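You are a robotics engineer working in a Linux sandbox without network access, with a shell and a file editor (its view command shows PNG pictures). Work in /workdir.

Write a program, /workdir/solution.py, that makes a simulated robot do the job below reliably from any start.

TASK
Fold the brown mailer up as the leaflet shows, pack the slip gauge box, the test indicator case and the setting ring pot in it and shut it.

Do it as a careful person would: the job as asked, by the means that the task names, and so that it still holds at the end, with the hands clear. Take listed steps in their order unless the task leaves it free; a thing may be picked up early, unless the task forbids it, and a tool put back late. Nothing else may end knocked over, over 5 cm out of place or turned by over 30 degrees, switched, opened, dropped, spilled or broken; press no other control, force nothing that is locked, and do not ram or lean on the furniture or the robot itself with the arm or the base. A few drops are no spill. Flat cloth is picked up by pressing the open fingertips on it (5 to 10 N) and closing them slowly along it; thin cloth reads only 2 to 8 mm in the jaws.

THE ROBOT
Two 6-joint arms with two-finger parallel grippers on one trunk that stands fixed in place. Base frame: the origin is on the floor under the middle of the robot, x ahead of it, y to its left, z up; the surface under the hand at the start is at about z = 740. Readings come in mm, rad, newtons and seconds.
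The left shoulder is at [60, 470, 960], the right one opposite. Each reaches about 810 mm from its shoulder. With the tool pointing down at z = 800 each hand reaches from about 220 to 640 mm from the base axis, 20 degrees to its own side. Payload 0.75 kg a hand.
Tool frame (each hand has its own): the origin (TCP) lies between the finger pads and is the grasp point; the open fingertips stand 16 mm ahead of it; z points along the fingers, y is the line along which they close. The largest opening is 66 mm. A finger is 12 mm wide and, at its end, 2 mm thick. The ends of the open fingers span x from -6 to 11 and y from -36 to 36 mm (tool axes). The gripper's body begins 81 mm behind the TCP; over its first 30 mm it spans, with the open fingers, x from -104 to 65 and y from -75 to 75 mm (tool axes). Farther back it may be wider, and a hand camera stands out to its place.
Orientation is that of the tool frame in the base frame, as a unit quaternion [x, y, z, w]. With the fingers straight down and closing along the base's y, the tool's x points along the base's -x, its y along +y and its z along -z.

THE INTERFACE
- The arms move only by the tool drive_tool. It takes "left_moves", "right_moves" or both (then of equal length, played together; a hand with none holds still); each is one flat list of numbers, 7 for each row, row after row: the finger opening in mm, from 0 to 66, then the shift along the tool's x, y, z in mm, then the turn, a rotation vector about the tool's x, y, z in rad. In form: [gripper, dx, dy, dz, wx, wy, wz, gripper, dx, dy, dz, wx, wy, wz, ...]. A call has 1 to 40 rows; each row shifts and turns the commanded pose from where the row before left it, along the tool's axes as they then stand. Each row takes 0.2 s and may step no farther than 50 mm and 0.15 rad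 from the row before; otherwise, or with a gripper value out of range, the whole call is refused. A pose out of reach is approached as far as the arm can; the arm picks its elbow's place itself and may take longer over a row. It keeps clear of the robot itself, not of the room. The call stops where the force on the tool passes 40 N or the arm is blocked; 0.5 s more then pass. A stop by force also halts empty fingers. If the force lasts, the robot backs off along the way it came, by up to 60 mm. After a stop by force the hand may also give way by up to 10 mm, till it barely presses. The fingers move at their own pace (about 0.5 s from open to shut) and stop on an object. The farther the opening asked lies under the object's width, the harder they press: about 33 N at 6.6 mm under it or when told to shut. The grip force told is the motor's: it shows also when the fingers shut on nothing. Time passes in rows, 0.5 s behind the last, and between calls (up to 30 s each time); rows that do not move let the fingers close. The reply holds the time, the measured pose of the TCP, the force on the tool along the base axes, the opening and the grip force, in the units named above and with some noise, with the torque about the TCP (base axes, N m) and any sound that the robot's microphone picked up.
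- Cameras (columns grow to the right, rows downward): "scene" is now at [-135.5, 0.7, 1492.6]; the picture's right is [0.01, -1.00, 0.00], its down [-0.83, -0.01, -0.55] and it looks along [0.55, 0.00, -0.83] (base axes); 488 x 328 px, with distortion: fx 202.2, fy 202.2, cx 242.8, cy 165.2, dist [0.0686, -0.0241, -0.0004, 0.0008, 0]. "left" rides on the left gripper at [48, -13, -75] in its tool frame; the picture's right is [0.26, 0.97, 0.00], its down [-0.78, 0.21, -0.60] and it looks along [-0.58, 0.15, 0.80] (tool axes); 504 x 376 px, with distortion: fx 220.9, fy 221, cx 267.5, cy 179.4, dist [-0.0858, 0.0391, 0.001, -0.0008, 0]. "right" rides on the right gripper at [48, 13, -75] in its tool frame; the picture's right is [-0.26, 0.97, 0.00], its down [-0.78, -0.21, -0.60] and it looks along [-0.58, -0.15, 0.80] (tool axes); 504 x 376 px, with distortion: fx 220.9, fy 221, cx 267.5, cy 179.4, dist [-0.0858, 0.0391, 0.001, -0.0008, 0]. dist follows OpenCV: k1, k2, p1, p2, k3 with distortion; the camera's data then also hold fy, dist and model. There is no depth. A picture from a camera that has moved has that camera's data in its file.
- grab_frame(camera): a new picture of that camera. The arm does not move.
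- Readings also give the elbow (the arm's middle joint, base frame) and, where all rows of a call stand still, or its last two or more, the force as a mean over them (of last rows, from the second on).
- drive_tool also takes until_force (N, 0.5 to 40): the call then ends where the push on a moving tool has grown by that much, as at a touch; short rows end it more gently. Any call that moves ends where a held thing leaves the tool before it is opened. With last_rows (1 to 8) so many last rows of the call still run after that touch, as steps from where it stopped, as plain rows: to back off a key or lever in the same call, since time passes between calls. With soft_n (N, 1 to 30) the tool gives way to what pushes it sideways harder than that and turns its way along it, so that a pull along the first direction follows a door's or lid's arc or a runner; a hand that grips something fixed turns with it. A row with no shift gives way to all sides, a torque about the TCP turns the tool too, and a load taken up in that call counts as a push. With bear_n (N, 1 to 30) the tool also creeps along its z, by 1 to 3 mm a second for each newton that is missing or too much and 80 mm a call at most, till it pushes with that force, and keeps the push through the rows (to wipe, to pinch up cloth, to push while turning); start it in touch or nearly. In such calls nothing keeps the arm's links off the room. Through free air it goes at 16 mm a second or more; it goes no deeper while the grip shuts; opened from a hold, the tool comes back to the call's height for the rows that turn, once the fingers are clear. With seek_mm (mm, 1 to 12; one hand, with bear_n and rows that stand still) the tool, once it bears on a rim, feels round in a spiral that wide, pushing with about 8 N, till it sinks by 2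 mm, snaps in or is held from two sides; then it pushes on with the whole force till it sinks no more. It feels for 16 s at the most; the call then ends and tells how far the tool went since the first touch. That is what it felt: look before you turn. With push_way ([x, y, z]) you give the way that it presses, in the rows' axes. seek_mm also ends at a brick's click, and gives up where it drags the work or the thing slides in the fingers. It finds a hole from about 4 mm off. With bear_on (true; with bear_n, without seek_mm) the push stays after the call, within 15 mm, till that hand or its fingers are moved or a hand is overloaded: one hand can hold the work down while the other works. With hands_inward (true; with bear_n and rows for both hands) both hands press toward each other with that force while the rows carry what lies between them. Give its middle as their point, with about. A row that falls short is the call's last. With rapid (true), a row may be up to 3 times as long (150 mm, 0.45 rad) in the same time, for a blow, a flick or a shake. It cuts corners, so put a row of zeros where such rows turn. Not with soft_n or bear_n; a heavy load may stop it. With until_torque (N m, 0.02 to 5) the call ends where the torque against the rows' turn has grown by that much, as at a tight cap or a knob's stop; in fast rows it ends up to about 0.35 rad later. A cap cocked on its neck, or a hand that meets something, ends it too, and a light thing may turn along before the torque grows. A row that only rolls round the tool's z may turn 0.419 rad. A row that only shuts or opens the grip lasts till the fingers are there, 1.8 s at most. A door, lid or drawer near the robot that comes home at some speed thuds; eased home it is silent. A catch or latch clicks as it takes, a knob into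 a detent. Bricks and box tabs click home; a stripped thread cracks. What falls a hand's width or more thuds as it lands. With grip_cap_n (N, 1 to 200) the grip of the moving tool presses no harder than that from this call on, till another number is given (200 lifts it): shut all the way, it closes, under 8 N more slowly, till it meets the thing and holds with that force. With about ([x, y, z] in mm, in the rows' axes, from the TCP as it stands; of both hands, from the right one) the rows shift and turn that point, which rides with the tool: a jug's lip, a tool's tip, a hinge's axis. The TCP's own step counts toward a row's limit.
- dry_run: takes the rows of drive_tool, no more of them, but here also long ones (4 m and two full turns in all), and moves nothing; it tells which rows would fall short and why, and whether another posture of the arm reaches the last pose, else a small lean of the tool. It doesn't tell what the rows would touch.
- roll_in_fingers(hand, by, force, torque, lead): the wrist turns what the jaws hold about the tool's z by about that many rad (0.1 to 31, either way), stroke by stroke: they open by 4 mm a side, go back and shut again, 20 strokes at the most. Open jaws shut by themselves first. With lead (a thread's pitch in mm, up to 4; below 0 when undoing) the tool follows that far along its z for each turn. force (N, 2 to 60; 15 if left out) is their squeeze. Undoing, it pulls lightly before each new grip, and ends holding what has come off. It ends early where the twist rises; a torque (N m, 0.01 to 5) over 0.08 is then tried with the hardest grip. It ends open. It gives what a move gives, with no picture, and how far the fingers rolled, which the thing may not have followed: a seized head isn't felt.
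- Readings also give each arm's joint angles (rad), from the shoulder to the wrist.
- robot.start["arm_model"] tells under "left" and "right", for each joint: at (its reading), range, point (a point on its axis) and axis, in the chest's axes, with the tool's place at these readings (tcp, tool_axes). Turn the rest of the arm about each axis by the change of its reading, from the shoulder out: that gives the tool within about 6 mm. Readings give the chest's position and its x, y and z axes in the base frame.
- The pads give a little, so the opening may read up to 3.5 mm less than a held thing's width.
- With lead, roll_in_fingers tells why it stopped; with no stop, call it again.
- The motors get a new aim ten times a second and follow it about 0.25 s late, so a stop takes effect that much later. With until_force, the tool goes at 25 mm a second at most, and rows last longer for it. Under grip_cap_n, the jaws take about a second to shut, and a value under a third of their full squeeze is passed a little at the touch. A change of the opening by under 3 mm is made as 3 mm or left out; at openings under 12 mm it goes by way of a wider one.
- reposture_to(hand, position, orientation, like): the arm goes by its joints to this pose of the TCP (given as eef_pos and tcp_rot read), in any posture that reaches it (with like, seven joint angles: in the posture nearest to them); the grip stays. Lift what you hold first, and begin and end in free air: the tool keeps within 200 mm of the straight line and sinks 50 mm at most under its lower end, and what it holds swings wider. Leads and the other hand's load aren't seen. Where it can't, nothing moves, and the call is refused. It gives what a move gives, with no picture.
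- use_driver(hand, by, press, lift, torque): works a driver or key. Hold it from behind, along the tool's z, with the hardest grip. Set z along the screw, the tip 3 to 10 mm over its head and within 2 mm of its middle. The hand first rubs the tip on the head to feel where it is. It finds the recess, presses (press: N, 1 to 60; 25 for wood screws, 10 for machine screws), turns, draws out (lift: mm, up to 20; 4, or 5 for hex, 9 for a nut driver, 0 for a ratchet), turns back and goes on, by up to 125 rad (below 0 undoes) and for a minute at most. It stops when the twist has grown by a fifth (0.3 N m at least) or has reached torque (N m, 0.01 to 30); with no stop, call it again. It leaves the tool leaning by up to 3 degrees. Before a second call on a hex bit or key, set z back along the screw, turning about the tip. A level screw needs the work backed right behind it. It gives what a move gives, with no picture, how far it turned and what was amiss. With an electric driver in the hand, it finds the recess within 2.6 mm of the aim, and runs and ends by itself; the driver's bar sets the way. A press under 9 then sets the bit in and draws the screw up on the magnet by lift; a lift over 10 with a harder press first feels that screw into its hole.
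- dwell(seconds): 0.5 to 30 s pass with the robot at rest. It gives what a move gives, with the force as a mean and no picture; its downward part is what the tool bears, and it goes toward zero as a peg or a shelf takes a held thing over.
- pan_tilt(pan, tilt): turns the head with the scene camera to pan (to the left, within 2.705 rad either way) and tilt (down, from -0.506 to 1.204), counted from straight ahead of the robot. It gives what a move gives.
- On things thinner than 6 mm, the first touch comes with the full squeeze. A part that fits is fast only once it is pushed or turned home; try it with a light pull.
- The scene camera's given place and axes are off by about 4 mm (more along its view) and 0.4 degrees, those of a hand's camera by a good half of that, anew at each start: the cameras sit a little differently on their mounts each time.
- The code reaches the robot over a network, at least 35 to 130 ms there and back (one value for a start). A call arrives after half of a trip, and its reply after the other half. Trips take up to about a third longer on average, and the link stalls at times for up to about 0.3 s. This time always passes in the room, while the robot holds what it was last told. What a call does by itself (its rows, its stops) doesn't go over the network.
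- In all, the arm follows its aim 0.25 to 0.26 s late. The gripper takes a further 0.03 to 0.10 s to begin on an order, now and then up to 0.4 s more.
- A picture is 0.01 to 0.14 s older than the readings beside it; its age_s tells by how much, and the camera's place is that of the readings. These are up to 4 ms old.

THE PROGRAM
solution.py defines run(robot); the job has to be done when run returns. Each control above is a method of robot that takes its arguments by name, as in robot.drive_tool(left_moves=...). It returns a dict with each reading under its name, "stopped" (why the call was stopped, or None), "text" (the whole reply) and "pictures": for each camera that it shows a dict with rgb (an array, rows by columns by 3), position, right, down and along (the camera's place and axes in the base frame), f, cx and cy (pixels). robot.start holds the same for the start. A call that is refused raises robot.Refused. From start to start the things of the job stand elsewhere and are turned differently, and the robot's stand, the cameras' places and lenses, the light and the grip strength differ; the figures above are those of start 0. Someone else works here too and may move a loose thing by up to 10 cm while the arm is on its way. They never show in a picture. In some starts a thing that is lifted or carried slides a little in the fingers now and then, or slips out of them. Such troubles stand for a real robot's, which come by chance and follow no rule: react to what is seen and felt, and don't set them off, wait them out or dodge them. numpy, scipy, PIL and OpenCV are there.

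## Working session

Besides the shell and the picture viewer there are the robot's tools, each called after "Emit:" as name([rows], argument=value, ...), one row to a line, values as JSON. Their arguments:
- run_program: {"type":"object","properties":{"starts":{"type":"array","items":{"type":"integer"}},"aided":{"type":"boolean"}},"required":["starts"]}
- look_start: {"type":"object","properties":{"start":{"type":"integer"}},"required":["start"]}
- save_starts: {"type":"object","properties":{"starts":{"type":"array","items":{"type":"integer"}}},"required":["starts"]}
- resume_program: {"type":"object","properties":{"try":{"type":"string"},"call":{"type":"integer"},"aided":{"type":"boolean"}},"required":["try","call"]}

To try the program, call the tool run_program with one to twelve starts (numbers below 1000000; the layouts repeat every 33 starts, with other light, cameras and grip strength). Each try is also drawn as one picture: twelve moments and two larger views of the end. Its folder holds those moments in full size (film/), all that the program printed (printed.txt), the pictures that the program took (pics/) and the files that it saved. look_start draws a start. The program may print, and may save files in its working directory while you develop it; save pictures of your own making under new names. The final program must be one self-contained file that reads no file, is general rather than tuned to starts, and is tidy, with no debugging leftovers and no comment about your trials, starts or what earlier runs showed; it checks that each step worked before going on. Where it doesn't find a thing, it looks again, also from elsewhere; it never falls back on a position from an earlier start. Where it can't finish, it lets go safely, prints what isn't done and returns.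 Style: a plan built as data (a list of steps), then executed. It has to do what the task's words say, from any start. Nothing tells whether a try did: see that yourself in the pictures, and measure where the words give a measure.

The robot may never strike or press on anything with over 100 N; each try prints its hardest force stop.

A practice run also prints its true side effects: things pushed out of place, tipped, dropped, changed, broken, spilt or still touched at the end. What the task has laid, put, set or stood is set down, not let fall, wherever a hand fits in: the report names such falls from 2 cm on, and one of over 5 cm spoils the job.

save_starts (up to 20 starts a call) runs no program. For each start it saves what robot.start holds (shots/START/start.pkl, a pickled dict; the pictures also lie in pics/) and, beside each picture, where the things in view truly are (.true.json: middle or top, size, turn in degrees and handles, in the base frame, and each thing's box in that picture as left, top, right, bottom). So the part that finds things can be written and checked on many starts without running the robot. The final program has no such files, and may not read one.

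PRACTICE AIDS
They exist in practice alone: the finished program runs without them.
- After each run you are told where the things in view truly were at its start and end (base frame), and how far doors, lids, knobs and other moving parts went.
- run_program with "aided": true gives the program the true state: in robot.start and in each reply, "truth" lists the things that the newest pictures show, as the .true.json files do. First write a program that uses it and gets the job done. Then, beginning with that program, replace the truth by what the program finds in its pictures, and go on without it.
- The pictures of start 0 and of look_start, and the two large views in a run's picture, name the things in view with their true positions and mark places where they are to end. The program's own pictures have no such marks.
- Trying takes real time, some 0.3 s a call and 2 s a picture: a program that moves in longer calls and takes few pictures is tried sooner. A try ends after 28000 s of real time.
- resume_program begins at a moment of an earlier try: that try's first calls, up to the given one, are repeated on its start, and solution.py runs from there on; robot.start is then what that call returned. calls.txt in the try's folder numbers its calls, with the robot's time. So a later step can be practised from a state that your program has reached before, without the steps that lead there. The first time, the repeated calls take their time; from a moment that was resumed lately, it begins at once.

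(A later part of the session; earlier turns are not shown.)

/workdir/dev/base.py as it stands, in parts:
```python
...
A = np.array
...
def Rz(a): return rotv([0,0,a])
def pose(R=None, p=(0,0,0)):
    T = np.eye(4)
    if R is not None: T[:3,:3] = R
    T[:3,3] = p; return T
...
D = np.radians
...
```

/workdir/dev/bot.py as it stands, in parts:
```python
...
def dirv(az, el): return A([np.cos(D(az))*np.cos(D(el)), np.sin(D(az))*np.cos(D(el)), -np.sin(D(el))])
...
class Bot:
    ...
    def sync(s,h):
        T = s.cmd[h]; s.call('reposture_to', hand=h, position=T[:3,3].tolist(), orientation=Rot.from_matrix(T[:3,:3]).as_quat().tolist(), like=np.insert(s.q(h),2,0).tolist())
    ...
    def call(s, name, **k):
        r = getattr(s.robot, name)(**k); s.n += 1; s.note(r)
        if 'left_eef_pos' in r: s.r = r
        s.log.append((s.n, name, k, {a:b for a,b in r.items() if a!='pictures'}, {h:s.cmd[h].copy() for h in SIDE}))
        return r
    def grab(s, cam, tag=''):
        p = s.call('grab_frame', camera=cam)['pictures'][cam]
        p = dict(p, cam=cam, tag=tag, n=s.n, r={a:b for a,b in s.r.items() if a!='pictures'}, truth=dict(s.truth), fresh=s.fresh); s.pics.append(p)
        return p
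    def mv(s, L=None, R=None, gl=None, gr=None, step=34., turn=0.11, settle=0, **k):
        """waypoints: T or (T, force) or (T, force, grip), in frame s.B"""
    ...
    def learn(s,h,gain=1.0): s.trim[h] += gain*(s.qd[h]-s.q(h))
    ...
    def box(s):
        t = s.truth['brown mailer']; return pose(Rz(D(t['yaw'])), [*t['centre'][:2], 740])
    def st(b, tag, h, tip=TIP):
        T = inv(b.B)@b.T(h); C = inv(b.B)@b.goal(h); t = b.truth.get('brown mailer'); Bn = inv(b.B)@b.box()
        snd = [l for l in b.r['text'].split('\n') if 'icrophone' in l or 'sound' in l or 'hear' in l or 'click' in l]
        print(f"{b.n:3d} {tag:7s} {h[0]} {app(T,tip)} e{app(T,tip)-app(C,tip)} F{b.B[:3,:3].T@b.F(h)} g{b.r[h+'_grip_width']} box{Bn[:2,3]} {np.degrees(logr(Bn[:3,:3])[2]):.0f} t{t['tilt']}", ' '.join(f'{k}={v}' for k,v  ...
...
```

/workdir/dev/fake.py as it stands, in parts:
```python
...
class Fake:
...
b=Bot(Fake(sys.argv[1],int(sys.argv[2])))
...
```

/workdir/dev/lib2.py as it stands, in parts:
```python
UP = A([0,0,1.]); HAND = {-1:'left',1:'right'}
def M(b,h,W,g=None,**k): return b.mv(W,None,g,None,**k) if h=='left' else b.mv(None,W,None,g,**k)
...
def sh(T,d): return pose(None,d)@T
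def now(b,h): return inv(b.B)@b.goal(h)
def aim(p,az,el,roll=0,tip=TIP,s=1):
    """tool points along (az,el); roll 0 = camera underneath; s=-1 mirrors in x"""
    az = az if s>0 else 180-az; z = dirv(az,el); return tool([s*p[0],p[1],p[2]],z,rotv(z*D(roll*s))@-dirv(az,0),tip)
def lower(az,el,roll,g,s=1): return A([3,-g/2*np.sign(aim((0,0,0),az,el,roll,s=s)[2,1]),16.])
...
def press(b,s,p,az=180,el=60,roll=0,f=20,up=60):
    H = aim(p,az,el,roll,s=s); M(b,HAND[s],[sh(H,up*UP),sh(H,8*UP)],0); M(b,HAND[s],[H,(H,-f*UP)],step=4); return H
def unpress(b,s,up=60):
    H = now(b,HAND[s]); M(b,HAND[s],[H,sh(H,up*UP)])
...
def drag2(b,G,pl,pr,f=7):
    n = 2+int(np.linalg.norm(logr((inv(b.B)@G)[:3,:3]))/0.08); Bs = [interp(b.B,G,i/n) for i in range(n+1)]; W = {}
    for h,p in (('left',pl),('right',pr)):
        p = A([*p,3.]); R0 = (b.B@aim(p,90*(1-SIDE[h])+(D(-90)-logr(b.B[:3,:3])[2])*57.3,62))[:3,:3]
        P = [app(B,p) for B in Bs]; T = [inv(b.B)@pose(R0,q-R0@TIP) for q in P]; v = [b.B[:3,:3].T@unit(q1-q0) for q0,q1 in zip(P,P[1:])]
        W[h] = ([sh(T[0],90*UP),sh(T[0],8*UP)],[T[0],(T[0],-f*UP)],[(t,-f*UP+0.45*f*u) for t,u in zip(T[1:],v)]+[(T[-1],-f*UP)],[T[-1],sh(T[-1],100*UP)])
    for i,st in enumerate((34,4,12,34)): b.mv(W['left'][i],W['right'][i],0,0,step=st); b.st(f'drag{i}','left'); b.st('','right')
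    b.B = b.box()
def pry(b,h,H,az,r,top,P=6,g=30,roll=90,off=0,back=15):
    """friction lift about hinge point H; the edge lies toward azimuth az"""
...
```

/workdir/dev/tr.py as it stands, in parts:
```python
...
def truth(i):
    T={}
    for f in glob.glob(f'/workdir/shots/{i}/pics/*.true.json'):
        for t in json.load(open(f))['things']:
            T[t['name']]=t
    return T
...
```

```bash
cd /workdir && cat dev/model.py dev/cal24.py dev/lib2.py dev/e13.py dev/mk.sh dev/pr.sh
```

```text
def hinge(p, ax, a):
    R = rotv(unit(ax)*D(a)); return pose(R, A(p,float)-R@A(p,float))
def mirror(P): return P+[(-x,y) for x,y in P[::-1] if x]
PAN = {'base': (None,None,None,mirror([(98,-56.5),(98,56.5)])),
 'fw': ('base',(0,-56.5),(-1,0),mirror([(0,-99.3),(7.4,-102.5),(10.5,-109.6),(95,-109.6),(95,-56.5)])),
 'bw': ('base',(0,56.5),(1,0),mirror([(95,56.5),(95,109.5)])),
 'lid': ('bw',(0,109.5),(1,0),mirror([(87,109.5),(87,219)])),
 'tuck': ('lid',(0,219),(1,0),mirror([(82,219),(82,246),(80.5,253),(76.5,259.5),(70.5,263.7),(63,265)]))}
for n,s in (('l',-1),('r',1)):
    m = lambda P,t=1: [(s*x,t*y) for x,y in P]
    ear = [(95,58),(146.4,62),(146.4,92),(123,105.2),(95,108)]
    PAN[n+'fe'] = ('fw',(95*s,0),(0,-s),m(ear,-1)); PAN[n+'be'] = ('bw',(95*s,0),(0,-s),m(ear))
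    PAN[n+'lw'] = ('lid',(87*s,0),(0,-s),m([(87,112),(99,115.7),(106,121.4),(114,130),(122,142),(130.5,158),(130.5,197.5),(87,212)]))
    PAN[n+'ow'] = ('base',(98.3*s,0),(0,-s),m([(98.3,-54.5),(151.3,-54.5),(151.3,54.5),(98.3,54.5)]))
    PAN[n+'wt'] = (n+'ow',(151.3*s,0),(0,-s),m([(151.3,-54),(158.2,-54),(158.2,54),(151.3,54)]))
    PAN[n+'iw'] = (n+'wt',(158.2*s,0),(0,-s),m([(158.2,-54),(208.5,-51),(208.5,-40),(211,-39),(211,-20),(208.5,-19),(208.5,19),(211,20),(211,39),(208.5,40),(208.5,51),(158.2,54)]))
def frames(ang):
    F = {}
    for n,(par,p,ax,_) in PAN.items(): F[n] = np.eye(4) if par is None else F[par]@hinge((*p,1.5),(*ax,0),ang.get(n,0))
    return F
OFF = {'left': D(A([0,0.75,-1.09,-0.64,1.55,0.09])), 'right': D(A([0.52,0.12,-0.02,-1.1,-0.35,-2.35]))}
B0 = pose(Rz(D(-87.3)),[348,-95.7,740])
UP = A([0,0,1.]); HAND = {-1:'left',1:'right'}
def M(b,h,W,g=None,**k): return b.mv(W,None,g,None,**k) if h=='left' else b.mv(None,W,None,g,**k)
def MM(b,h,W,V,**k): return b.mv(W,V,**k) if h=='left' else b.mv(V,W,**k)
def sh(T,d): return pose(None,d)@T
def now(b,h): return inv(b.B)@b.goal(h)
def aim(p,az,el,roll=0,tip=TIP,s=1):
    """tool points along (az,el); roll 0 = camera underneath; s=-1 mirrors in x"""
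    az = az if s>0 else 180-az; z = dirv(az,el); return tool([s*p[0],p[1],p[2]],z,rotv(z*D(roll*s))@-dirv(az,0),tip)
def lower(az,el,roll,g,s=1): return A([3,-g/2*np.sign(aim((0,0,0),az,el,roll,s=s)[2,1]),16.])
def park(b,s,g=0): return aim((190,-60,170),170,65,0,s=s)
def press(b,s,p,az=180,el=60,roll=0,f=20,up=60):
    H = aim(p,az,el,roll,s=s); M(b,HAND[s],[sh(H,up*UP),sh(H,8*UP)],0); M(b,HAND[s],[H,(H,-f*UP)],step=4); return H
def unpress(b,s,up=60):
    H = now(b,HAND[s]); M(b,HAND[s],[H,sh(H,up*UP)])
def crease_inner(b,s,top=95,P=7):
    h = HAND[s]; g = 30; o = (180,85,90); low = lower(*o,g,s)
    d = lambda a: A([s*np.cos(D(a)),0,np.sin(D(a))]); R = lambda r,a,dz=0: aim((155+r*np.cos(D(a)),0,dz+r*np.sin(D(a))),*o,low,s)
    MM(b,h,R(62,0,110),aim((20,0,110),170,58,s=-s),**{'gl' if s<0 else 'gr':g}); b.grab(h)
    H = press(b,-s,(0,0,3),170,58); b.st('hold',HAND[-s]); b.B = b.box()
    M(b,h,[R(62,0,20),R(58,0,5)],g,step=25); b.st('near',h,low); b.learn(h)
    M(b,h,[R(57,0),(R(57,0),-3*UP),(R(53.5,0),-P*d(0)-3*UP)],step=3); b.st('push',h,low)
    for aa in (range(0,31,5),range(35,61,5),range(65,top+1,5)):
        M(b,h,[(R(54,a,0.5+a/20),-P*d(a)) for a in aa]); b.st(f'a{aa[-1]}',h,low)
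    M(b,h,[R(56,top,5),R(58,70,5),R(60,45,5),R(75,45,5),R(110,70)]); b.st('off',h,low); unpress(b,-s,100)
def toward(b,h,p,el,B=None):
    """pose (box frame) leaning toward the own shoulder"""
    B = b.B if B is None else B; d = B[:3,:3].T@(app(B,p)-[60,470*SIDE[h],0]); return aim(p,np.degrees(np.arctan2(d[1],d[0])),el)
def drag2(b,G,pl,pr,f=7):
    n = 2+int(np.linalg.norm(logr((inv(b.B)@G)[:3,:3]))/0.08); Bs = [interp(b.B,G,i/n) for i in range(n+1)]; W = {}
    for h,p in (('left',pl),('right',pr)):
        p = A([*p,3.]); R0 = (b.B@aim(p,90*(1-SIDE[h])+(D(-90)-logr(b.B[:3,:3])[2])*57.3,62))[:3,:3]
        P = [app(B,p) for B in Bs]; T = [inv(b.B)@pose(R0,q-R0@TIP) for q in P]; v = [b.B[:3,:3].T@unit(q1-q0) for q0,q1 in zip(P,P[1:])]
        W[h] = ([sh(T[0],90*UP),sh(T[0],8*UP)],[T[0],(T[0],-f*UP)],[(t,-f*UP+0.45*f*u) for t,u in zip(T[1:],v)]+[(T[-1],-f*UP)],[T[-1],sh(T[-1],100*UP)])
    for i,st in enumerate((34,4,12,34)): b.mv(W['left'][i],W['right'][i],0,0,step=st); b.st(f'drag{i}','left'); b.st('','right')
    b.B = b.box()
def pry(b,h,H,az,r,top,P=6,g=30,roll=90,off=0,back=15):
    """friction lift about hinge point H; the edge lies toward azimuth az"""
    o = (az+180,85,roll); low = lower(*o,g); d = lambda a: dirv(az,-a); R = lambda r,a,dz=0: aim(A(H)+r*d(a)+dz*UP,*o,low)
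    M(b,h,[R(r+9,0,20),R(r+5,0,5)],g,step=25); b.st('near',h,low); b.learn(h)
    M(b,h,[R(r+4,0),(R(r+4,0),-3*UP),(R(r,0),-P*d(0)-3*UP)],step=3); b.st('push',h,low)
    st = 5*54/r
    for aa in np.array_split(np.linspace(0,top,int(top/st)+1),3):
        M(b,h,[(R(r,a,0.5),-P*d(a)) for a in aa]); b.st(f'a{aa[-1]:.0f}',h,low)
    M(b,h,[(R(r+min(top-a,25)*0.2,a),-P*d(a)*max(0,1-(top-a)/25)) for a in np.arange(top,back,-2*st)]+[R(r+25,back)]); b.st('off',h,low)
def main(b):
    b.sync('left'); b.sync('right'); b.grab('right'); b.B = b.box()
    drag2(b,pose(Rz(D(-150)),[410,-40,740]),(-125,0),(125,0))
    b.mv(aim((0,-10,90),90,55,0),aim((15,275,110),270,85,90),0,30); b.grab('right')
    press(b,-1,(0,-10,3),90,55,0); b.st('hold','left'); b.B = b.box()
    pry(b,'right',(15,56.5,0),90,208.5,65,P=5,back=20)
    M(b,'right',sh(now(b,'right'),[0,0,90])); unpress(b,-1,90); b.grab('scene'); b.st('end','left')
#!/bin/bash
cd /workdir; cat dev/base.py dev/bot.py dev/model.py dev/cal24.py dev/lib2.py "$@" > solution.py; python3 -m py_compile solution.py
#!/bin/bash
d=$(ls -d /workdir/runs/* | tail -1); echo $d; grep -v '^ *$' $d/printed.txt | cut -c1-${1:-220}
```

Emit:
resume_program(try="016_start24", call=7, aided=true)

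```text
start 24: the program ran to its end; ended at 23 s after 7 calls; force stops 0; side effects: none; picture: runs/026_start24/film.png
truly, at the start (base frame, mm): brown mailer middle [348.0, -96.0, 741.0], turned -87.0 degrees; slip gauge box middle [553.0, 241.0, 754.0], turned -89.0 degrees; brown mailer inside top [352.0, -96.0, 743.0], turned -87.0 degrees; test indicator case middle [473.0, 246.0, 754.0], turned -98.0 degrees; setting ring pot middle [395.0, 250.0, 754.0], turned -93.0 degrees; outgoing tray middle [473.0, 246.0, 747.0], turned -93.0 degrees; red banana plug middle [552.0, 345.0, 746.0], turned -90.0 degrees; red banana plug middle [552.0, 385.0, 746.0], turned -90.0 degrees; yellow banana plug middle [552.0, 430.0, 746.0], turned -90.0 degrees; brown mailer front wall middle [265.0, -99.0, 741.0], turned to 0.0 degrees (shut 90.0, open 0.0); brown mailer left front ear middle [261.0, 20.0, 741.0], turned to -0.0 degrees (shut 90.0, open 0.0); brown mailer left outer wall middle [342.0, 29.0, 741.0], turned to -0.0 degrees (shut 90.0, open 0.0); brown mailer left inner wall middle [340.0, 88.0, 741.0], turned to 0.0 degrees (shut 90.0, open 0.0); brown mailer left wall top middle [341.0, 59.0, 741.0], turned to 0.0 degrees (shut 90.0, open 0.0); brown mailer right front ear middle [272.0, -219.0, 741.0], turned to -0.0 degrees (shut 90.0, open 0.0); brown mailer back wall middle [431.0, -92.0, 741.0], turned to -0.0 degrees (shut 90.0, open 0.0)
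truly, at the end (base frame, mm): brown mailer middle [428.0, -51.0, 742.0], turned -133.0 degrees; slip gauge box middle [553.0, 241.0, 754.0], turned -89.0 degrees; brown mailer inside top [431.0, -53.0, 743.0], turned -133.0 degrees; test indicator case middle [473.0, 246.0, 754.0], turned -98.0 degrees; setting ring pot middle [395.0, 250.0, 754.0], turned -93.0 degrees; brown mailer left outer wall middle [513.0, 40.0, 742.0], turned to -0.0 degrees (shut 90.0, open 0.0); brown mailer right front ear middle [286.0, -82.0, 742.0], turned to 0.1 degrees (shut 90.0, open 0.0); brown mailer left wall top middle [534.0, 62.0, 742.0], turned to 0.2 degrees (shut 90.0, open 0.0); brown mailer right outer wall middle [342.0, -142.0, 742.0], turned to -0.0 degrees (shut 90.0, open 0.0); brown mailer left inner wall middle [554.0, 83.0, 742.0], turned to -0.0 degrees (shut 90.0, open 0.0); brown mailer left back ear middle [569.0, -20.0, 742.0], turned to 0.0 degrees (shut 90.0, open 0.0); brown mailer right inner wall middle [302.0, -185.0, 742.0], turned to 0.0 degrees (shut 90.0, open 0.0); brown mailer left front ear middle [450.0, 93.0, 742.0], turned to 0.0 degrees (shut 90.0, open 0.0); brown mailer front wall middle [368.0, 6.0, 742.0], turned to 0.0 degrees (shut 90.0, open 0.0); brown mailer back wall middle [488.0, -108.0, 742.0], turned to -0.0 degrees (shut 90.0, open 0.0); brown mailer left lid wing middle [621.0, -87.0, 742.0], turned to 0.0 degrees (shut 90.0, open 0.0)
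truly, parts that move: brown mailer front wall turns from 90 (shut) to 0 (open) degrees: 0 at the start, 0 to 0 on the way, 0 at the end; brown mailer left front ear turns from 90 (shut) to 0 (open) degrees: -0 at the start, -0 to -0 on the way, 0 at the end; brown mailer left outer wall turns from 90 (shut) to 0 (open) degrees: -0 at the start, -0 to -0 on the way, -0 at the end; brown mailer left inner wall turns from 90 (shut) to 0 (open) degrees: 0 at the start, 0 to 0 on the way, -0 at the end; brown mailer left wall top turns from 90 (shut) to 0 (open) degrees: 0 at the start, 0 to 0.2 on the way, 0.2 at the end; brown mailer right front ear turns from 90 (shut) to 0 (open) degrees: -0 at the start, -0 to 0.1 on the way, 0.1 at the end; brown mailer back wall turns from 90 (shut) to 0 (open) degrees: -0 at the start, -0 to -0 on the way, -0 at the end; brown mailer right outer wall turns from 90 (shut) to 0 (open) degrees: 0 at the start, 0 to 0 on the way, -0 at the end
```

```bash
cd /workdir && dev/pr.sh; cat dev/fake.py dev/coll.py dev/mont.py
```

```text
/workdir/runs/026_start24
  4 drag0   l [-123.3   -0.2   11.1] e[ 1.7 -0.2  0.1] F[-0.2 -0.2  1.6] g0.0 box[0. 0.] 0 t0  
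  4         r [125.3   0.2  11.9] e[0.3 0.2 0.9] F[ 0.6 -0.6  1.3] g0.0 box[0. 0.] 0 t0  
  5 drag1   l [-123.6   -0.4    4.6] e[ 1.4 -0.4  1.6] F[-2.9 -2.4 14.1] g0.0 box[-1.  0.] 0 t0  
  5         r [125.5  -0.    5.4] e[ 0.5 -0.   2.4] F[ 3.7 -3.7 17.1] g0.0 box[-1.  0.] 0 t0  
  6 drag2   l [-80.4 129.8   3.9] e[-6.9  5.6  0.9] F[-6.  -4.9 13.7] g0.0 box[ 0. 34.] -43 t0  
  6         r [ 55.9 -83.5   5.4] e[4.4 8.8 2.4] F[ 7.8 -2.3 20. ] g0.0 box[ 0. 34.] -43 t0  
  7 drag3   l [-74.3 125.6 102.7] e[-0.8  1.4 -0.3] F[ 0.7  1.1 -1.7] g0.0 box[ 0. 34.] -43 t0  
  7         r [ 51.  -90.9 102.7] e[-0.5  1.3 -0.3] F[ 0.   0.8 -2.4] g0.0 box[ 0. 34.] -43 t0  
ERR unreachable right [ 622.  -248.3  865.9]
"""offline check of solution.py: kinematics/limits only"""
import sys,pickle,numpy as np
ns={}; exec(open('/workdir/solution.py').read(),ns); globals().update({k:v for k,v in ns.items() if k[0]!='_'})
class Fake:
    def __init__(s,run,n):
        L=pickle.load(open(f'/workdir/runs/{run}/log.pkl','rb'))['log']; s.start={}; [s.start.update(l[3]) for l in L[:n+1 or None]]; s.T={h:Tof(s.start,h) for h in SIDE}; s.q={h:qof(s.start,h) for h in SIDE}; s.rows=0
    def rep(s):
        r=dict(s.start,stopped=None,text='',pictures={c:{} for c in('left','right','scene')})
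        for h in SIDE:
            q=ik(h,s.T[h],s.q[h])
            if q is None: raise RuntimeError('cmd unreachable')
            s.q[h]=q; r[h+'_joint angles']=np.insert(q,2,0); r[h+'_eef_pos']=s.T[h][:3,3]; r[h+'_tcp_rot']=Rot.from_matrix(s.T[h][:3,:3]).as_quat()
        return r
    def drive_tool(s,**k):
        for h in SIDE:
            for row in np.reshape(k.get(h+'_moves',[]),(-1,7)):
                assert np.linalg.norm(row[1:4])<=50 and np.linalg.norm(row[4:])<=0.15,(h,row)
                s.T[h]=s.T[h]@pose(rotv(row[4:]),row[1:4]); s.rep()
        return s.rep()
    def __getattr__(s,n): return lambda **k: s.rep()
import io,contextlib,traceback
b=Bot(Fake(sys.argv[1],int(sys.argv[2])))
try:
    with contextlib.redirect_stdout(io.StringIO()): main(b)
    print('ok',b.n,'calls')
except Exception as e: print(''.join(traceback.format_exc().splitlines(True)[-12:]),b.n)
import os; _d=os.path.dirname(os.path.abspath(__file__))
for _f in ('base.py','bot.py','model.py'): exec(open(_d+'/'+_f).read())
from scipy.ndimage import distance_transform_edt as edt, map_coordinates
from scipy.spatial import cKDTree
SD={}
for n,(_,_,_,P) in PAN.items():
    im=np.zeros((900,900),np.uint8); cv2.fillPoly(im,[np.round((A(P)+450)*16).astype(np.int32)],1,shift=4); SD[n]=edt(im==0)
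def loft(a,b,st=5):
    (x0,x1,y0,y1,z0),(X0,X1,Y0,Y1,z1)=a,b; out=[]; n=int(abs(z1-z0)/st)+1
    for i,t in enumerate(np.linspace(0,1,n+1)):
        xa,xb,ya,yb,z=A(a)*(1-t)+A(b)*t
        X,Y=np.meshgrid(np.linspace(xa,xb,int(abs(xb-xa)/st)+2),np.linspace(ya,yb,int(abs(yb-ya)/st)+2)); m=np.ones(X.shape,bool)
        if 0<i<n: m[1:-1,1:-1]=0
        out.append(np.c_[X[m],Y[m],0*X[m]+z])
    return np.vstack(out)
FING=np.vstack([loft((-2,8,0,2,16),(-21,16,2,22,-32),3),loft((-21,16,2,22,-32),(-29,19,4,26,-55)),loft((-29,19,4,26,-55),(-30,20,4,30,-81))])
BODY={'rail':loft((-38,29,-75,75,-81),(-38,29,-75,75,-105),7),'block':loft((-104,0,-26,26,-100),(-104,0,-26,26,-160),7),'cam':loft((29,65,-30,30,-72),(29,65,-30,30,-111),7),'body':loft((-35,35,-40,40,-105),(-35,35,-40,40,-225),8)}
def parts(g,skip=12):
    F=FING[FING[:,2]<16-skip]
    return dict(BODY,fp=F+[0,g/2,0],fm=(F+[0,g/2,0])*[1,-1,1])
B0=pose(Rz(D(-90)),[385,-20,740])
def clear(T,g,ang,skip=12,B=B0,other=None,ign=(),BT=np.eye(4)):
    """min clearance of the gripper (box frame) -> sorted [(d,part,what)]"""
    F=frames(ang); out=[]
    for k,P in parts(g,skip).items():
        W=app(T,P); best=(W[:,2].min(),k,'table'); Wb=app(B,W)
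        ds=np.hypot(np.maximum(Wb[:,0]-178,0),np.maximum(Wb[:,2]-865,0)).min(); best=min(best,(ds,k,'stand'))
        for n in PAN:
            if n in ign: continue
            Q=app(inv(BT@F[n]),W); d=np.hypot(map_coordinates(SD[n],[Q[:,1]+450,Q[:,0]+450],order=0,mode='nearest'),np.maximum(np.abs(Q[:,2]-1.5)-1.5,0)).min()
            best=min(best,(d,k,n))
        if other is not None: best=min(best,(other.query(W)[0].min(),k,'other'))
        out.append(best)
    return sorted(out)
def cloud(T,g): return cKDTree(app(T,np.vstack(list(parts(g,0).values()))))
def reach(h,T,B=B0):
    q=ik(h,B@T)
    if q is None: return -1,None
    return min((q-QLO).min(),(QHI-q).min(),q[2]-0.8,q[4]-0.1),q
def show(tag,h,T,g,ang,**k):
    c=clear(T,g,ang,**k); m,q=reach(h,T,k.get('B',B0))
    print(f"{tag:10s} m={m:.2f} q={None if q is None else np.round(q,1).tolist()}",' '.join(f'{p}/{w}={d:.0f}' for d,p,w in c[:3]))
exec(open(_d+'/lib2.py').read())
def touch(ang,names,u,R,g=0,tip=TIP):
    F=frames(ang)[names[0]]; T=pose(R,app(F,[*u,0])-R@tip); P=np.vstack(list(parts(g,-1).values())); Q=app(inv(F)@T,P)
    ins=np.zeros(len(Q),bool)
    for n in names: ins|=map_coordinates(SD[n],[Q[:,1]+450,Q[:,0]+450],order=0,mode='nearest')==0
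    ins&=Q[:,2]<40
    k=np.argmax(np.where(ins,Q[:,2],-1e9)); return sh(T,-Q[k,2]*F[:3,2]),Q[k]
def search(h,p,angs,azs,els,rolls=range(-150,151,30),g=0,n=5,B=B0,skip=25,ign=(),mm=0.15,**k):
    res=[]
    for az in azs:
      for el in els:
        for roll in rolls:
          T=aim(p,az,el,roll); m,q=reach(h,T,B)
          if m<mm: continue
          c=min(min(x for x in clear(T,g,a,B=B,skip=skip,ign=ign,**k) if x[2]!='table' or x[1][0]!='f') for a in angs); res.append((round(c[0]),az,el,roll,round(float(m),2),'/'.join(c[1:])))
    print(h,p,*sorted(res)[::-1][:n],sep='\n  ')
#!/usr/bin/env python3
"""mont.py RUN [cols] [scale] [sel...] : montage of a run's pictures -> /tmp/m.png"""
import sys,pickle,glob,cv2,numpy as np
run=sorted(glob.glob('/workdir/runs/*'))[-1] if sys.argv[1]=='-' else glob.glob(f'/workdir/runs/{sys.argv[1]}*')[0]
cols=int(sys.argv[2]) if len(sys.argv)>2 else 3
sc=float(sys.argv[3]) if len(sys.argv)>3 else 1
P=pickle.load(open(run+'/log.pkl','rb'))['pics']
idx=list(range(len(P)))
if len(sys.argv)>4:
    idx=[]
    for a in sys.argv[4:]:
        if a in('left','right','scene'): idx+=[i for i,p in enumerate(P) if p['cam']==a]
        elif ':' in a: idx+=eval(f'list(range(len(P)))[{a}]')
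        else: idx.append(int(a)%len(P))
ims=[]
for i in idx:
    p=P[i]; im=np.ascontiguousarray(p['rgb'][:,:,::-1])
    if p['cam']=='scene':
        h,w=im.shape[:2]; im=im[h//2-66:h//2+66,w//2-88:w//2+88] if not p.get('full') else im
    else: im=cv2.rotate(im,cv2.ROTATE_180)
    im=cv2.resize(im,(int(504*sc),int(376*sc)),interpolation=cv2.INTER_CUBIC if sc>=1 else cv2.INTER_AREA)
    cv2.putText(im,f"{i} #{p['n']} {p['cam'][0]} {p['tag']}",(3,16),0,0.55,(0,255,255),2); ims.append(im)
while len(ims)%cols: ims.append(ims[0]*0)
cv2.imwrite('/tmp/m.png',np.vstack([np.hstack(ims[i:i+cols]) for i in range(0,len(ims),cols)]))
```

View /workdir/start0/pics/000_scene.png

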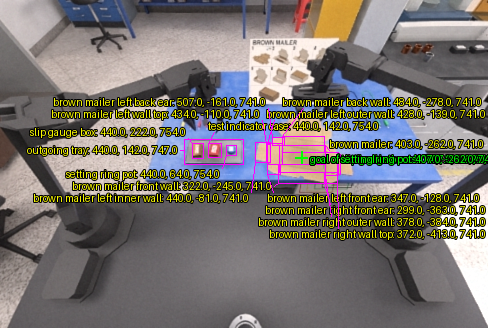

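```bash
cd /workdir && cat > dev/e13.py <<'E'
def main(b):
    b.sync('left'); b.sync('right'); b.grab('right'); b.B = b.box()
    drag2(b,pose(Rz(D(-157)),[405,-40,740]),(-125,0),(125,0))
    print(b.truth['brown mailer']['centre'],b.truth['brown mailer']['yaw'])
    b.mv(aim((0,-10,90),90,55,0),aim((15,275,110),270,85,90),0,30); b.grab('right')
    press(b,-1,(0,-10,3),90,55,0); b.st('hold','left'); b.B = b.box()
    pry(b,'right',(15,56.5,0),90,208.5,65,P=5,back=20)
    M(b,'right',sh(now(b,'right'),[0,0,90])); unpress(b,-1,90); b.grab('scene'); b.st('end','left')
E
python3 - <<'E'
import re
s=open('/workdir/dev/fake.py').read()
s=s.replace("b=Bot(Fake(sys.argv[1],int(sys.argv[2])))","b=Bot(Fake(sys.argv[1],int(sys.argv[2])))\nif len(sys.argv)>3:\n    x,y,a=map(float,sys.argv[3:6]); b.box=lambda: pose(Rz(D(a)),[x,y,740])")
open('/workdir/dev/fake.py','w').write(s)
E
dev/mk.sh dev/e13.py; python3 dev/fake.py 026_start24 7 410 -40 -150; cat runs/026_start24/calls.txt | cut -c1-100
```

```text
ok 20 calls
1 1.3 s reposture_to
2 2.2 s reposture_to
3 5.0 s drive_tool
4 5.2 s grab_frame
5 6.4 s drive_tool
6 8.3 s drive_tool
7 10.1 s drive_tool
8 11.0 s reposture_to
9 11.8 s reposture_to
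10 11.9 s grab_frame
11 16.2 s drive_tool
12 17.7 s drive_tool
13 21.8 s drive_tool
14 23.4 s drive_tool
```

Emit:
resume_program(try="026_start24", call=14, aided=true)

```text
start 24: the program ran to its end; ended at 63 s after 20 calls; force stops 0; side effects: none; picture: runs/027_start24/film.png
truly, at the start (base frame, mm): brown mailer middle [348.0, -96.0, 741.0], turned -87.0 degrees; slip gauge box middle [553.0, 241.0, 754.0], turned -89.0 degrees; brown mailer inside top [352.0, -96.0, 743.0], turned -87.0 degrees; test indicator case middle [473.0, 246.0, 754.0], turned -98.0 degrees; setting ring pot middle [395.0, 250.0, 754.0], turned -93.0 degrees; outgoing tray middle [473.0, 246.0, 747.0], turned -93.0 degrees; red banana plug middle [552.0, 345.0, 746.0], turned -90.0 degrees; red banana plug middle [552.0, 385.0, 746.0], turned -90.0 degrees; yellow banana plug middle [552.0, 430.0, 746.0], turned -90.0 degrees; brown mailer front wall middle [265.0, -99.0, 741.0], turned to 0.0 degrees (shut 90.0, open 0.0); brown mailer left front ear middle [261.0, 20.0, 741.0], turned to -0.0 degrees (shut 90.0, open 0.0); brown mailer left outer wall middle [342.0, 29.0, 741.0], turned to -0.0 degrees (shut 90.0, open 0.0); brown mailer left inner wall middle [340.0, 88.0, 741.0], turned to 0.0 degrees (shut 90.0, open 0.0); brown mailer left wall top middle [341.0, 59.0, 741.0], turned to 0.0 degrees (shut 90.0, open 0.0); brown mailer right front ear middle [272.0, -219.0, 741.0], turned to -0.0 degrees (shut 90.0, open 0.0); brown mailer back wall middle [431.0, -92.0, 741.0], turned to -0.0 degrees (shut 90.0, open 0.0)
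truly, at the end (base frame, mm): brown mailer middle [419.0, -46.0, 742.0], turned -149.0 degrees; slip gauge box middle [553.0, 241.0, 754.0], turned -89.0 degrees; brown mailer inside top [422.0, -49.0, 743.0], turned -149.0 degrees; test indicator case middle [473.0, 246.0, 754.0], turned -98.0 degrees; setting ring pot middle [395.0, 250.0, 754.0], turned -93.0 degrees; brown mailer front wall middle [376.0, 25.0, 742.0], turned to 0.0 degrees (shut 90.0, open 0.0); brown mailer back wall middle [463.0, -117.0, 741.0], turned to -0.0 degrees (shut 90.0, open 0.0); brown mailer left outer wall middle [526.0, 19.0, 742.0], turned to 0.0 degrees (shut 90.0, open 0.0); brown mailer right outer wall middle [313.0, -111.0, 742.0], turned to 0.0 degrees (shut 90.0, open 0.0); brown mailer left front ear middle [479.0, 86.0, 742.0], turned to 0.0 degrees (shut 90.0, open 0.0); brown mailer right front ear middle [275.0, -39.0, 742.0], turned to 0.0 degrees (shut 90.0, open 0.0); brown mailer tuck flap middle [546.0, -253.0, 743.0], turned to 0.6 degrees (shut 90.0, open 0.0); brown mailer left back ear middle [564.0, -53.0, 742.0], turned to 0.0 degrees (shut 90.0, open 0.0); brown mailer right back ear middle [360.0, -178.0, 742.0], turned to 0.0 degrees (shut 90.0, open 0.0); brown mailer left wall top middle [552.0, 35.0, 742.0], turned to 0.2 degrees (shut 90.0, open 0.0); brown mailer right wall top middle [287.0, -127.0, 742.0], turned to 0.2 degrees (shut 90.0, open 0.0)
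truly, parts that move: brown mailer front wall turns from 90 (shut) to 0 (open) degrees: 0 at the start, 0 to 0 on the way, 0 at the end; brown mailer left front ear turns from 90 (shut) to 0 (open) degrees: -0 at the start, -0 to -0 on the way, 0 at the end; brown mailer left outer wall turns from 90 (shut) to 0 (open) degrees: -0 at the start, -0 to -0 on the way, 0 at the end; brown mailer left inner wall turns from 90 (shut) to 0 (open) degrees: 0 at the start, 0 to 0 on the way, -0 at the end; brown mailer left wall top turns from 90 (shut) to 0 (open) degrees: 0 at the start, 0 to 0.2 on the way, 0.2 at the end; brown mailer right front ear turns from 90 (shut) to 0 (open) degrees: -0 at the start, -0 to 0.1 on the way, 0 at the end; brown mailer back wall turns from 90 (shut) to 0 (open) degrees: -0 at the start, -0 to 11.2 on the way, -0 at the end; brown mailer right outer wall turns from 90 (shut) to 0 (open) degrees: 0 at the start, 0 to 0 on the way, 0 at the end
```

```bash
cd /workdir && dev/pr.sh
```

```text
/workdir/runs/027_start24
  4 drag0   l [-126.9    0.3   11. ] e[-1.9  0.3 -0. ] F[-0.3  0.6  0.9] g0.0 box[0. 0.] 0 t0  
  4         r [124.3   1.6  11.6] e[-0.7  1.6  0.6] F[0.  1.  1.5] g0.0 box[0. 0.] 0 t0  
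  5 drag1   l [-127.8    0.9    4.3] e[-2.8  0.9  1.3] F[0.1 2.1 9.6] g0.0 box[-1.4  0. ] 0 t0  
  5         r [123.1   1.5   5.4] e[-1.9  1.5  2.4] F[ 2.9  1.3 16.6] g0.0 box[-1.4  0. ] 0 t0  
  6 drag2   l [-118.5   26.1    4.1] e[-11.9  -0.4   1.1] F[-1.6 -3.3 10.7] g0.0 box[ 1.8 -9.3] -15 t0  
  6         r [119.3 -66.3   5.5] e[-2.6  8.9  2.5] F[ 7.7  5.1 18.3] g0.0 box[ 1.8 -9.3] -15 t0  
  7 drag3   l [-107.5   25.3  101.6] e[-0.9 -1.2 -1.4] F[-0.9  0.4 -2.3] g0.0 box[  1.7 -10.7] -16 t0  
  7         r [121.5 -73.2 103.8] e[-0.3  2.   0.8] F[ 0.4  0.1 -2.5] g0.0 box[  1.7 -10.7] -16 t0  
[419.0, -45.0, 742.0] -149.0
 11 hold    l [ 0.7 -9.8  4.8] e[0.7 0.2 1.8] F[-0.9  1.5 27.3] g0.0 box[0.5 0.9] 0 t0  
 12 near    r [ 14.1 270.3   5.2] e[-0.9  0.3  0.2] F[-0.9  0.3  2.1] g30.0 box[0. 0.] 0 t0  
 13 push    r [ 15.2 268.1  -0.2] e[ 0.2  3.1 -0.2] F[-1.1  6.1  8.1] g28.9 box[0. 0.] 0 t0  
 14 a21     r [ 14.9 251.2  72.5] e[-0.1 -0.2 -2. ] F[-2.3  4.4 -1.6] g30.8 box[0. 0.] 0 t0 bw=11 tf=3.1 lt=11 
 15 a43     r [ 16.6 194.5 137.7] e[  1.6 -14.8  -4.7] F[-0.5  0.1 -2.4] g30.0 box[0. 0.] 0 t0 tf=0.6 lt=0.5 
 16 a65     r [ 17.5 137.6 182.7] e[ 2.5 -7.  -6.8] F[-0.9 -0.6 -1.5] g30.0 box[0. 0.] 0 t0 lt=0.5 
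 17 off     r [ 15.7 278.2  79.7] e[ 0.7  2.3 -0.2] F[ 5.3 -0.3  0.7] g30.0 box[0. 0.] 0 t0 tf=0.6 lt=0.5 
 20 end     l [ -0.4 -10.2  92. ] e[ 0.1  0.7 -1. ] F[ 0.   0.  -1.9] g0.0 box[0. 0.] 0 t0 tf=0.6 
```

```bash
cd /workdir && cat > dev/e14.py <<'E'
def main(b):
    b.sync('left'); b.sync('right'); b.grab('right'); b.B = b.box(); h='right'
    press(b,-1,(0,-10,3),90,55,0); b.st('hold','left'); b.B = b.box()
    H=A([15,56.5,0]); r=208.5; g=30; o=(270,85,90); low=lower(*o,g); d=lambda a: dirv(90,-a); R=lambda r,a,dz=0: aim(H+r*d(a)+dz*UP,*o,low)
    for P,st,top in ((5,8,24),(5,8,48),(7,8,48)):
        M(b,h,[R(r+9,0,20),R(r+5,0,5)],g,step=25); b.st('near',h,low); b.learn(h)
        M(b,h,[R(r+4,0),(R(r+4,0),-3*UP),(R(r,0),-P*d(0)-3*UP)],step=3); b.st('push',h,low)
        M(b,h,[(R(r-a*a/300,a,0.5),-P*d(a)) for a in [0,1,3]+list(range(st,top+1,st))],step=40); b.st(f'a{top}',h,low)
        for i in range(3): b.call('dwell',seconds=1.5); b.st('dw',h,low)
        M(b,h,[R(r+25,top),R(r+25,10)]); b.st('off',h,low)
E
dev/mk.sh dev/e14.py; python3 dev/fake.py 027_start24 8
```

```text
ok 26 calls
```

Emit:
resume_program(try="027_start24", call=22, aided=true)

```text
start 24: the program ran to its end; ended at 59 s after 15 calls; force stops 1, the hardest at 40 N; side effects: none; picture: runs/028_start24/film.png
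truly, at the start (base frame, mm): brown mailer middle [348.0, -96.0, 741.0], turned -87.0 degrees; slip gauge box middle [553.0, 241.0, 754.0], turned -89.0 degrees; brown mailer inside top [352.0, -96.0, 743.0], turned -87.0 degrees; test indicator case middle [473.0, 246.0, 754.0], turned -98.0 degrees; setting ring pot middle [395.0, 250.0, 754.0], turned -93.0 degrees; outgoing tray middle [473.0, 246.0, 747.0], turned -93.0 degrees; red banana plug middle [552.0, 345.0, 746.0], turned -90.0 degrees; red banana plug middle [552.0, 385.0, 746.0], turned -90.0 degrees; yellow banana plug middle [552.0, 430.0, 746.0], turned -90.0 degrees; brown mailer front wall middle [265.0, -99.0, 741.0], turned to 0.0 degrees (shut 90.0, open 0.0); brown mailer left front ear middle [261.0, 20.0, 741.0], turned to -0.0 degrees (shut 90.0, open 0.0); brown mailer left outer wall middle [342.0, 29.0, 741.0], turned to -0.0 degrees (shut 90.0, open 0.0); brown mailer left inner wall middle [340.0, 88.0, 741.0], turned to 0.0 degrees (shut 90.0, open 0.0); brown mailer left wall top middle [341.0, 59.0, 741.0], turned to 0.0 degrees (shut 90.0, open 0.0); brown mailer right front ear middle [272.0, -219.0, 741.0], turned to -0.0 degrees (shut 90.0, open 0.0); brown mailer back wall middle [431.0, -92.0, 741.0], turned to -0.0 degrees (shut 90.0, open 0.0)
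truly, at the end (base frame, mm): brown mailer middle [419.0, -45.0, 741.0], turned -149.0 degrees; slip gauge box middle [553.0, 241.0, 754.0], turned -89.0 degrees; brown mailer inside top [421.0, -49.0, 743.0], turned -149.0 degrees; test indicator case middle [473.0, 246.0, 754.0], turned -98.0 degrees; setting ring pot middle [395.0, 250.0, 754.0], turned -93.0 degrees; brown mailer front wall middle [376.0, 25.0, 742.0], turned to 0.2 degrees (shut 90.0, open 0.0); brown mailer back wall middle [462.0, -116.0, 742.0], turned to 0.2 degrees (shut 90.0, open 0.0); brown mailer left outer wall middle [526.0, 20.0, 742.0], turned to 0.1 degrees (shut 90.0, open 0.0); brown mailer right outer wall middle [312.0, -111.0, 742.0], turned to 0.0 degrees (shut 90.0, open 0.0); brown mailer tuck flap middle [545.0, -252.0, 742.0], turned to 0.4 degrees (shut 90.0, open 0.0); brown mailer left front ear middle [479.0, 87.0, 742.0], turned to 0.0 degrees (shut 90.0, open 0.0); brown mailer right front ear middle [274.0, -38.0, 742.0], turned to 0.1 degrees (shut 90.0, open 0.0); brown mailer lid middle [505.0, -186.0, 742.0], turned to -0.3 degrees (shut 90.0, open 0.0); brown mailer left back ear middle [564.0, -53.0, 742.0], turned to 0.0 degrees (shut 90.0, open 0.0); brown mailer right back ear middle [360.0, -177.0, 742.0], turned to -0.0 degrees (shut 90.0, open 0.0); brown mailer left wall top middle [551.0, 35.0, 742.0], turned to 0.2 degrees (shut 90.0, open 0.0)
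truly, parts that move: brown mailer front wall turns from 90 (shut) to 0 (open) degrees: 0 at the start, 0 to 0.2 on the way, 0.2 at the end; brown mailer left front ear turns from 90 (shut) to 0 (open) degrees: -0 at the start, -0 to -0 on the way, 0 at the end; brown mailer left outer wall turns from 90 (shut) to 0 (open) degrees: -0 at the start, -0 to 0.1 on the way, 0.1 at the end; brown mailer left inner wall turns from 90 (shut) to 0 (open) degrees: 0 at the start, 0 to 0 on the way, -0 at the end; brown mailer left wall top turns from 90 (shut) to 0 (open) degrees: 0 at the start, 0 to 0.2 on the way, 0.2 at the end; brown mailer right front ear turns from 90 (shut) to 0 (open) degrees: -0 at the start, -0 to 0.1 on the way, 0.1 at the end; brown mailer back wall turns from 90 (shut) to 0 (open) degrees: -0 at the start, -0 to 13.4 on the way, 0.2 at the end; brown mailer right outer wall turns from 90 (shut) to 0 (open) degrees: -0 at the start, -0 to -0 on the way, 0 at the end
```

```bash
cd /workdir && dev/pr.sh
```

```text
/workdir/runs/028_start24
  5 hold    l [-0.1 -8.7  4.8] e[-0.1  1.3  1.8] F[-0.6  4.9 24.4] g0.0 box[0.5 0.9] 0 t0  
  6 near    r [ 14.3 270.6   5.9] e[-0.7  0.6  0.9] F[-0.3  0.5  0.7] g30.0 box[0. 0.] 0 t0  
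  7 push    r [ 15.  267.   -0.5] e[ 0.   2.  -0.5] F[-3.2  6.5  7.8] g28.9 box[0. 0.] 0 t0  
  8 a24     r [ 15.2 246.5  83.9] e[ 0.2  1.3 -0.6] F[-1.7  4.7 -0.9] g30.8 box[0. 0.] 0 t0 tf=3.9 bw=13 lt=14 
  9 dw      r [ 15.3 246.1  84.9] e[0.3 0.9 0.4] F[-1.5  4.8 -1.2] g30.8 box[0. 0.] 0 t0 tf=3.9 bw=13 lt=14 
 10 dw      r [ 15.3 245.9  85.4] e[0.3 0.7 0.9] F[-0.8  4.4 -1. ] g30.8 box[0. 0.] 0 t0 tf=3.9 bw=13 lt=14 
 11 dw      r [ 15.2 245.7  86.1] e[0.2 0.5 1.6] F[-0.8  4.5 -0.9] g30.8 box[0. 0.] 0 t0 tf=3.9 bw=13 lt=14 
 12 off     r [ 15.6 287.8  40. ] e[ 0.6  1.3 -0.6] F[-0.4  0.1  0.9] g30.0 box[0. 0.] 0 t0 tf=0.7 bw=0.9 lt=-1.4 
 13 near    r [ 15.4 269.5   3.9] e[ 0.4 -0.5 -1.1] F[-0.4 -1.3  1. ] g30.0 box[0. 0.] 0 t0 tf=0.7 bw=0.9 lt=-1.4 
 14 push    r [ 15.  268.7   0. ] e[0.  3.7 0. ] F[-1.9  5.4  6.4] g28.9 box[0. 0.] 0 t0 tf=0.4 bw=0.9 lt=-1.3 
ERR stopped in row 9 (left hand): the force on the tool passed its limit at 40 N (the readings are from after the stop); the commanded pose is now the measured one
```

```bash
cd /workdir && cat dev/tr.py; python3 - <<'E'
import pickle,numpy as np
L=pickle.load(open('/workdir/runs/028_start24/log.pkl','rb'))['log']
for l in L:
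    r=l[3]
    if 'left_eef_pos' in r: print(l[0],l[1],r['time_s'],r['left_eef_pos'],r['left_wrist_force'],'|',r['right_eef_pos'],r['right_wrist_force'], r['stopped'])
print(L[-1][3]['text'][:1500])
E
```

```text
import json,glob,pickle,numpy as np
def truth(i):
    T={}
    for f in glob.glob(f'/workdir/shots/{i}/pics/*.true.json'):
        for t in json.load(open(f))['things']:
            T[t['name']]=t
    return T
def start(i):
    return pickle.load(open(f'/workdir/shots/{i}/start.pkl','rb'))
1 reposture_to 36.1 [409.8, -31.1, 848.1] [-0.1, 0.2, -0.8] | [551.8, -291.0, 867.5] [-3.5, -0.9, -0.1] None
2 reposture_to 37.0 [409.9, -31.2, 848.3] [-0.3, 1.2, -1.4] | [551.8, -291.0, 867.5] [0.7, 0.4, -0.5] None
4 drive_tool 38.6 [410.9, -31.3, 770.2] [-2.7, 1.9, 1.9] | [551.8, -291.0, 867.6] [0.5, 0.1, 0.1] None
5 drive_tool 40.6 [411.5, -31.7, 764.1] [3.1, -3.9, 24.4] | [551.8, -291.0, 867.7] [0.3, 0.3, 0.2] None
6 drive_tool 42.3 [411.5, -31.7, 764.1] [1.8, -3.0, 23.1] | [541.5, -273.7, 764.5] [0.5, -0.3, 0.7] None
7 drive_tool 43.9 [411.5, -31.6, 764.1] [3.4, -3.3, 21.7] | [539.3, -270.9, 758.1] [6.1, -3.9, 7.8] None
8 drive_tool 45.8 [411.5, -31.6, 764.1] [1.9, -1.6, 24.5] | [528.2, -253.1, 842.3] [3.9, -3.1, -0.9] None
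9 dwell 47.9 [411.4, -31.6, 764.1] [1.9, -2.3, 23.3] | [527.9, -252.8, 843.3] [2.9, -3.9, -1.2] None
10 dwell 50.1 [411.4, -31.6, 764.1] [2.5, -2.1, 24.6] | [527.8, -252.6, 843.8] [2.5, -3.2, -1.2] None
11 dwell 52.2 [411.4, -31.5, 764.1] [1.5, -2.0, 22.3] | [527.7, -252.4, 844.5] [1.9, -3.0, -1.3] None
12 drive_tool 53.7 [411.4, -31.5, 764.1] [1.3, -1.5, 24.0] | [549.2, -288.8, 798.5] [0.4, 0.1, 0.9] None
13 drive_tool 54.7 [411.4, -31.5, 764.1] [1.9, -2.3, 24.3] | [540.2, -273.2, 762.5] [-0.3, 1.3, 1.0] None
14 drive_tool 56.3 [411.4, -31.5, 764.1] [2.0, -2.8, 23.5] | [540.1, -272.3, 758.5] [4.4, -3.6, 6.4] None
15 drive_tool 58.7 [411.5, -32.1, 765.5] [0.3, -1.2, 0.2] | [520.9, -238.5, 870.5] [1.7, -1.5, 0.4] stopped in row 9 (left hand): the force on the tool passed its limit at 40 N (the readings are from after the stop); the commanded pose is now the measured one
time_s: 58.7
left_eef_pos: [411.5, -32.1, 765.5]
left_tcp_rot: [0.464, 0.828, -0.153, 0.276]
left_wrist_force: [0.3, -1.2, 0.2]
left_wrist_torque: [0.08, 0.06, -0.04]
left_grip_width: 0.0
left_gripper_force: 0.0
left_joint angles: [0.946, 0.836, 0.0, 1.426, 0.178, 0.243, -0.236]
left_elbow: [213.8, 256.8, 1117.2]
right_eef_pos: [520.9, -238.5, 870.5]
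right_tcp_rot: [-0.237, 0.97, 0.047, -0.009]
right_wrist_force: [1.7, -1.5, 0.4]
right_wrist_torque: [0.13, 0.05, -0.02]
right_grip_width: 30.0
right_gripper_force: 0.0
right_joint angles: [0.428, 0.656, 0.0, 1.227, 0.101, 1.262, -0.082]
right_elbow: [269.3, -374.1, 1161.0]
right joints allow a turn about the tool's z of: [3.142, -2.967]
chest position: [0.1, -0.2, 959.9]
chest axes: [[1.0, 0.0, -0.0001], [0.0, 1.0, 0.0001], [0.0001, -0.0001, 1.0]]
head pan, tilt: [0.03, 0.894]
stops so far: 1, the hardest at 40 N
stopped in row 9 (left hand): the force on the tool passed its limit at 40 N (the readings are from after the stop); the commanded pose is now the measured one
```

```bash
cd /workdir && cat > dev/e15.py <<'E'
def main(b):
    b.sync('left'); b.sync('right'); b.grab('right'); b.B = b.box(); h='right'
    press(b,-1,(0,85,3),90,48,0,f=16); b.st('hold','left'); b.B = b.box()
    H=A([15,109.5,0]); r=155.5; g=30; o=(270,85,90); low=lower(*o,g); d=lambda a: dirv(90,-a); R=lambda r,a,dz=0: aim(H+r*d(a)+dz*UP,*o,low); P=6
    M(b,h,[R(r+9,0,20),R(r+5,0,5)],g,step=25); b.st('near',h,low); b.learn(h)
    M(b,h,[R(r+4,0),(R(r+4,0),-3*UP),(R(r,0),-P*d(0)-3*UP)],step=3); b.st('push',h,low)
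    for aa in ([0,1,3,6,12,18,24],range(30,50,6),range(54,79,6)):
        M(b,h,[(R(r,a,0.5),-P*d(a)) for a in aa],step=40); b.st(f'a{aa[-1]}',h,low)
    M(b,h,[(R(r,72),-P*d(72)),(R(r,64),-P*d(64)),(R(r,56),-P*d(56)*.7),(R(r,48),-P*d(48)*.4),R(r+1,40),R(r+3,30),R(r+25,25)]); b.st('off',h,low)
    M(b,'right',sh(now(b,'right'),[0,0,90])); unpress(b,-1,90); b.grab('scene'); b.st('end','left')
E
dev/mk.sh dev/e15.py; python3 dev/fake.py 027_start24 8
```

```text
ok 14 calls
```

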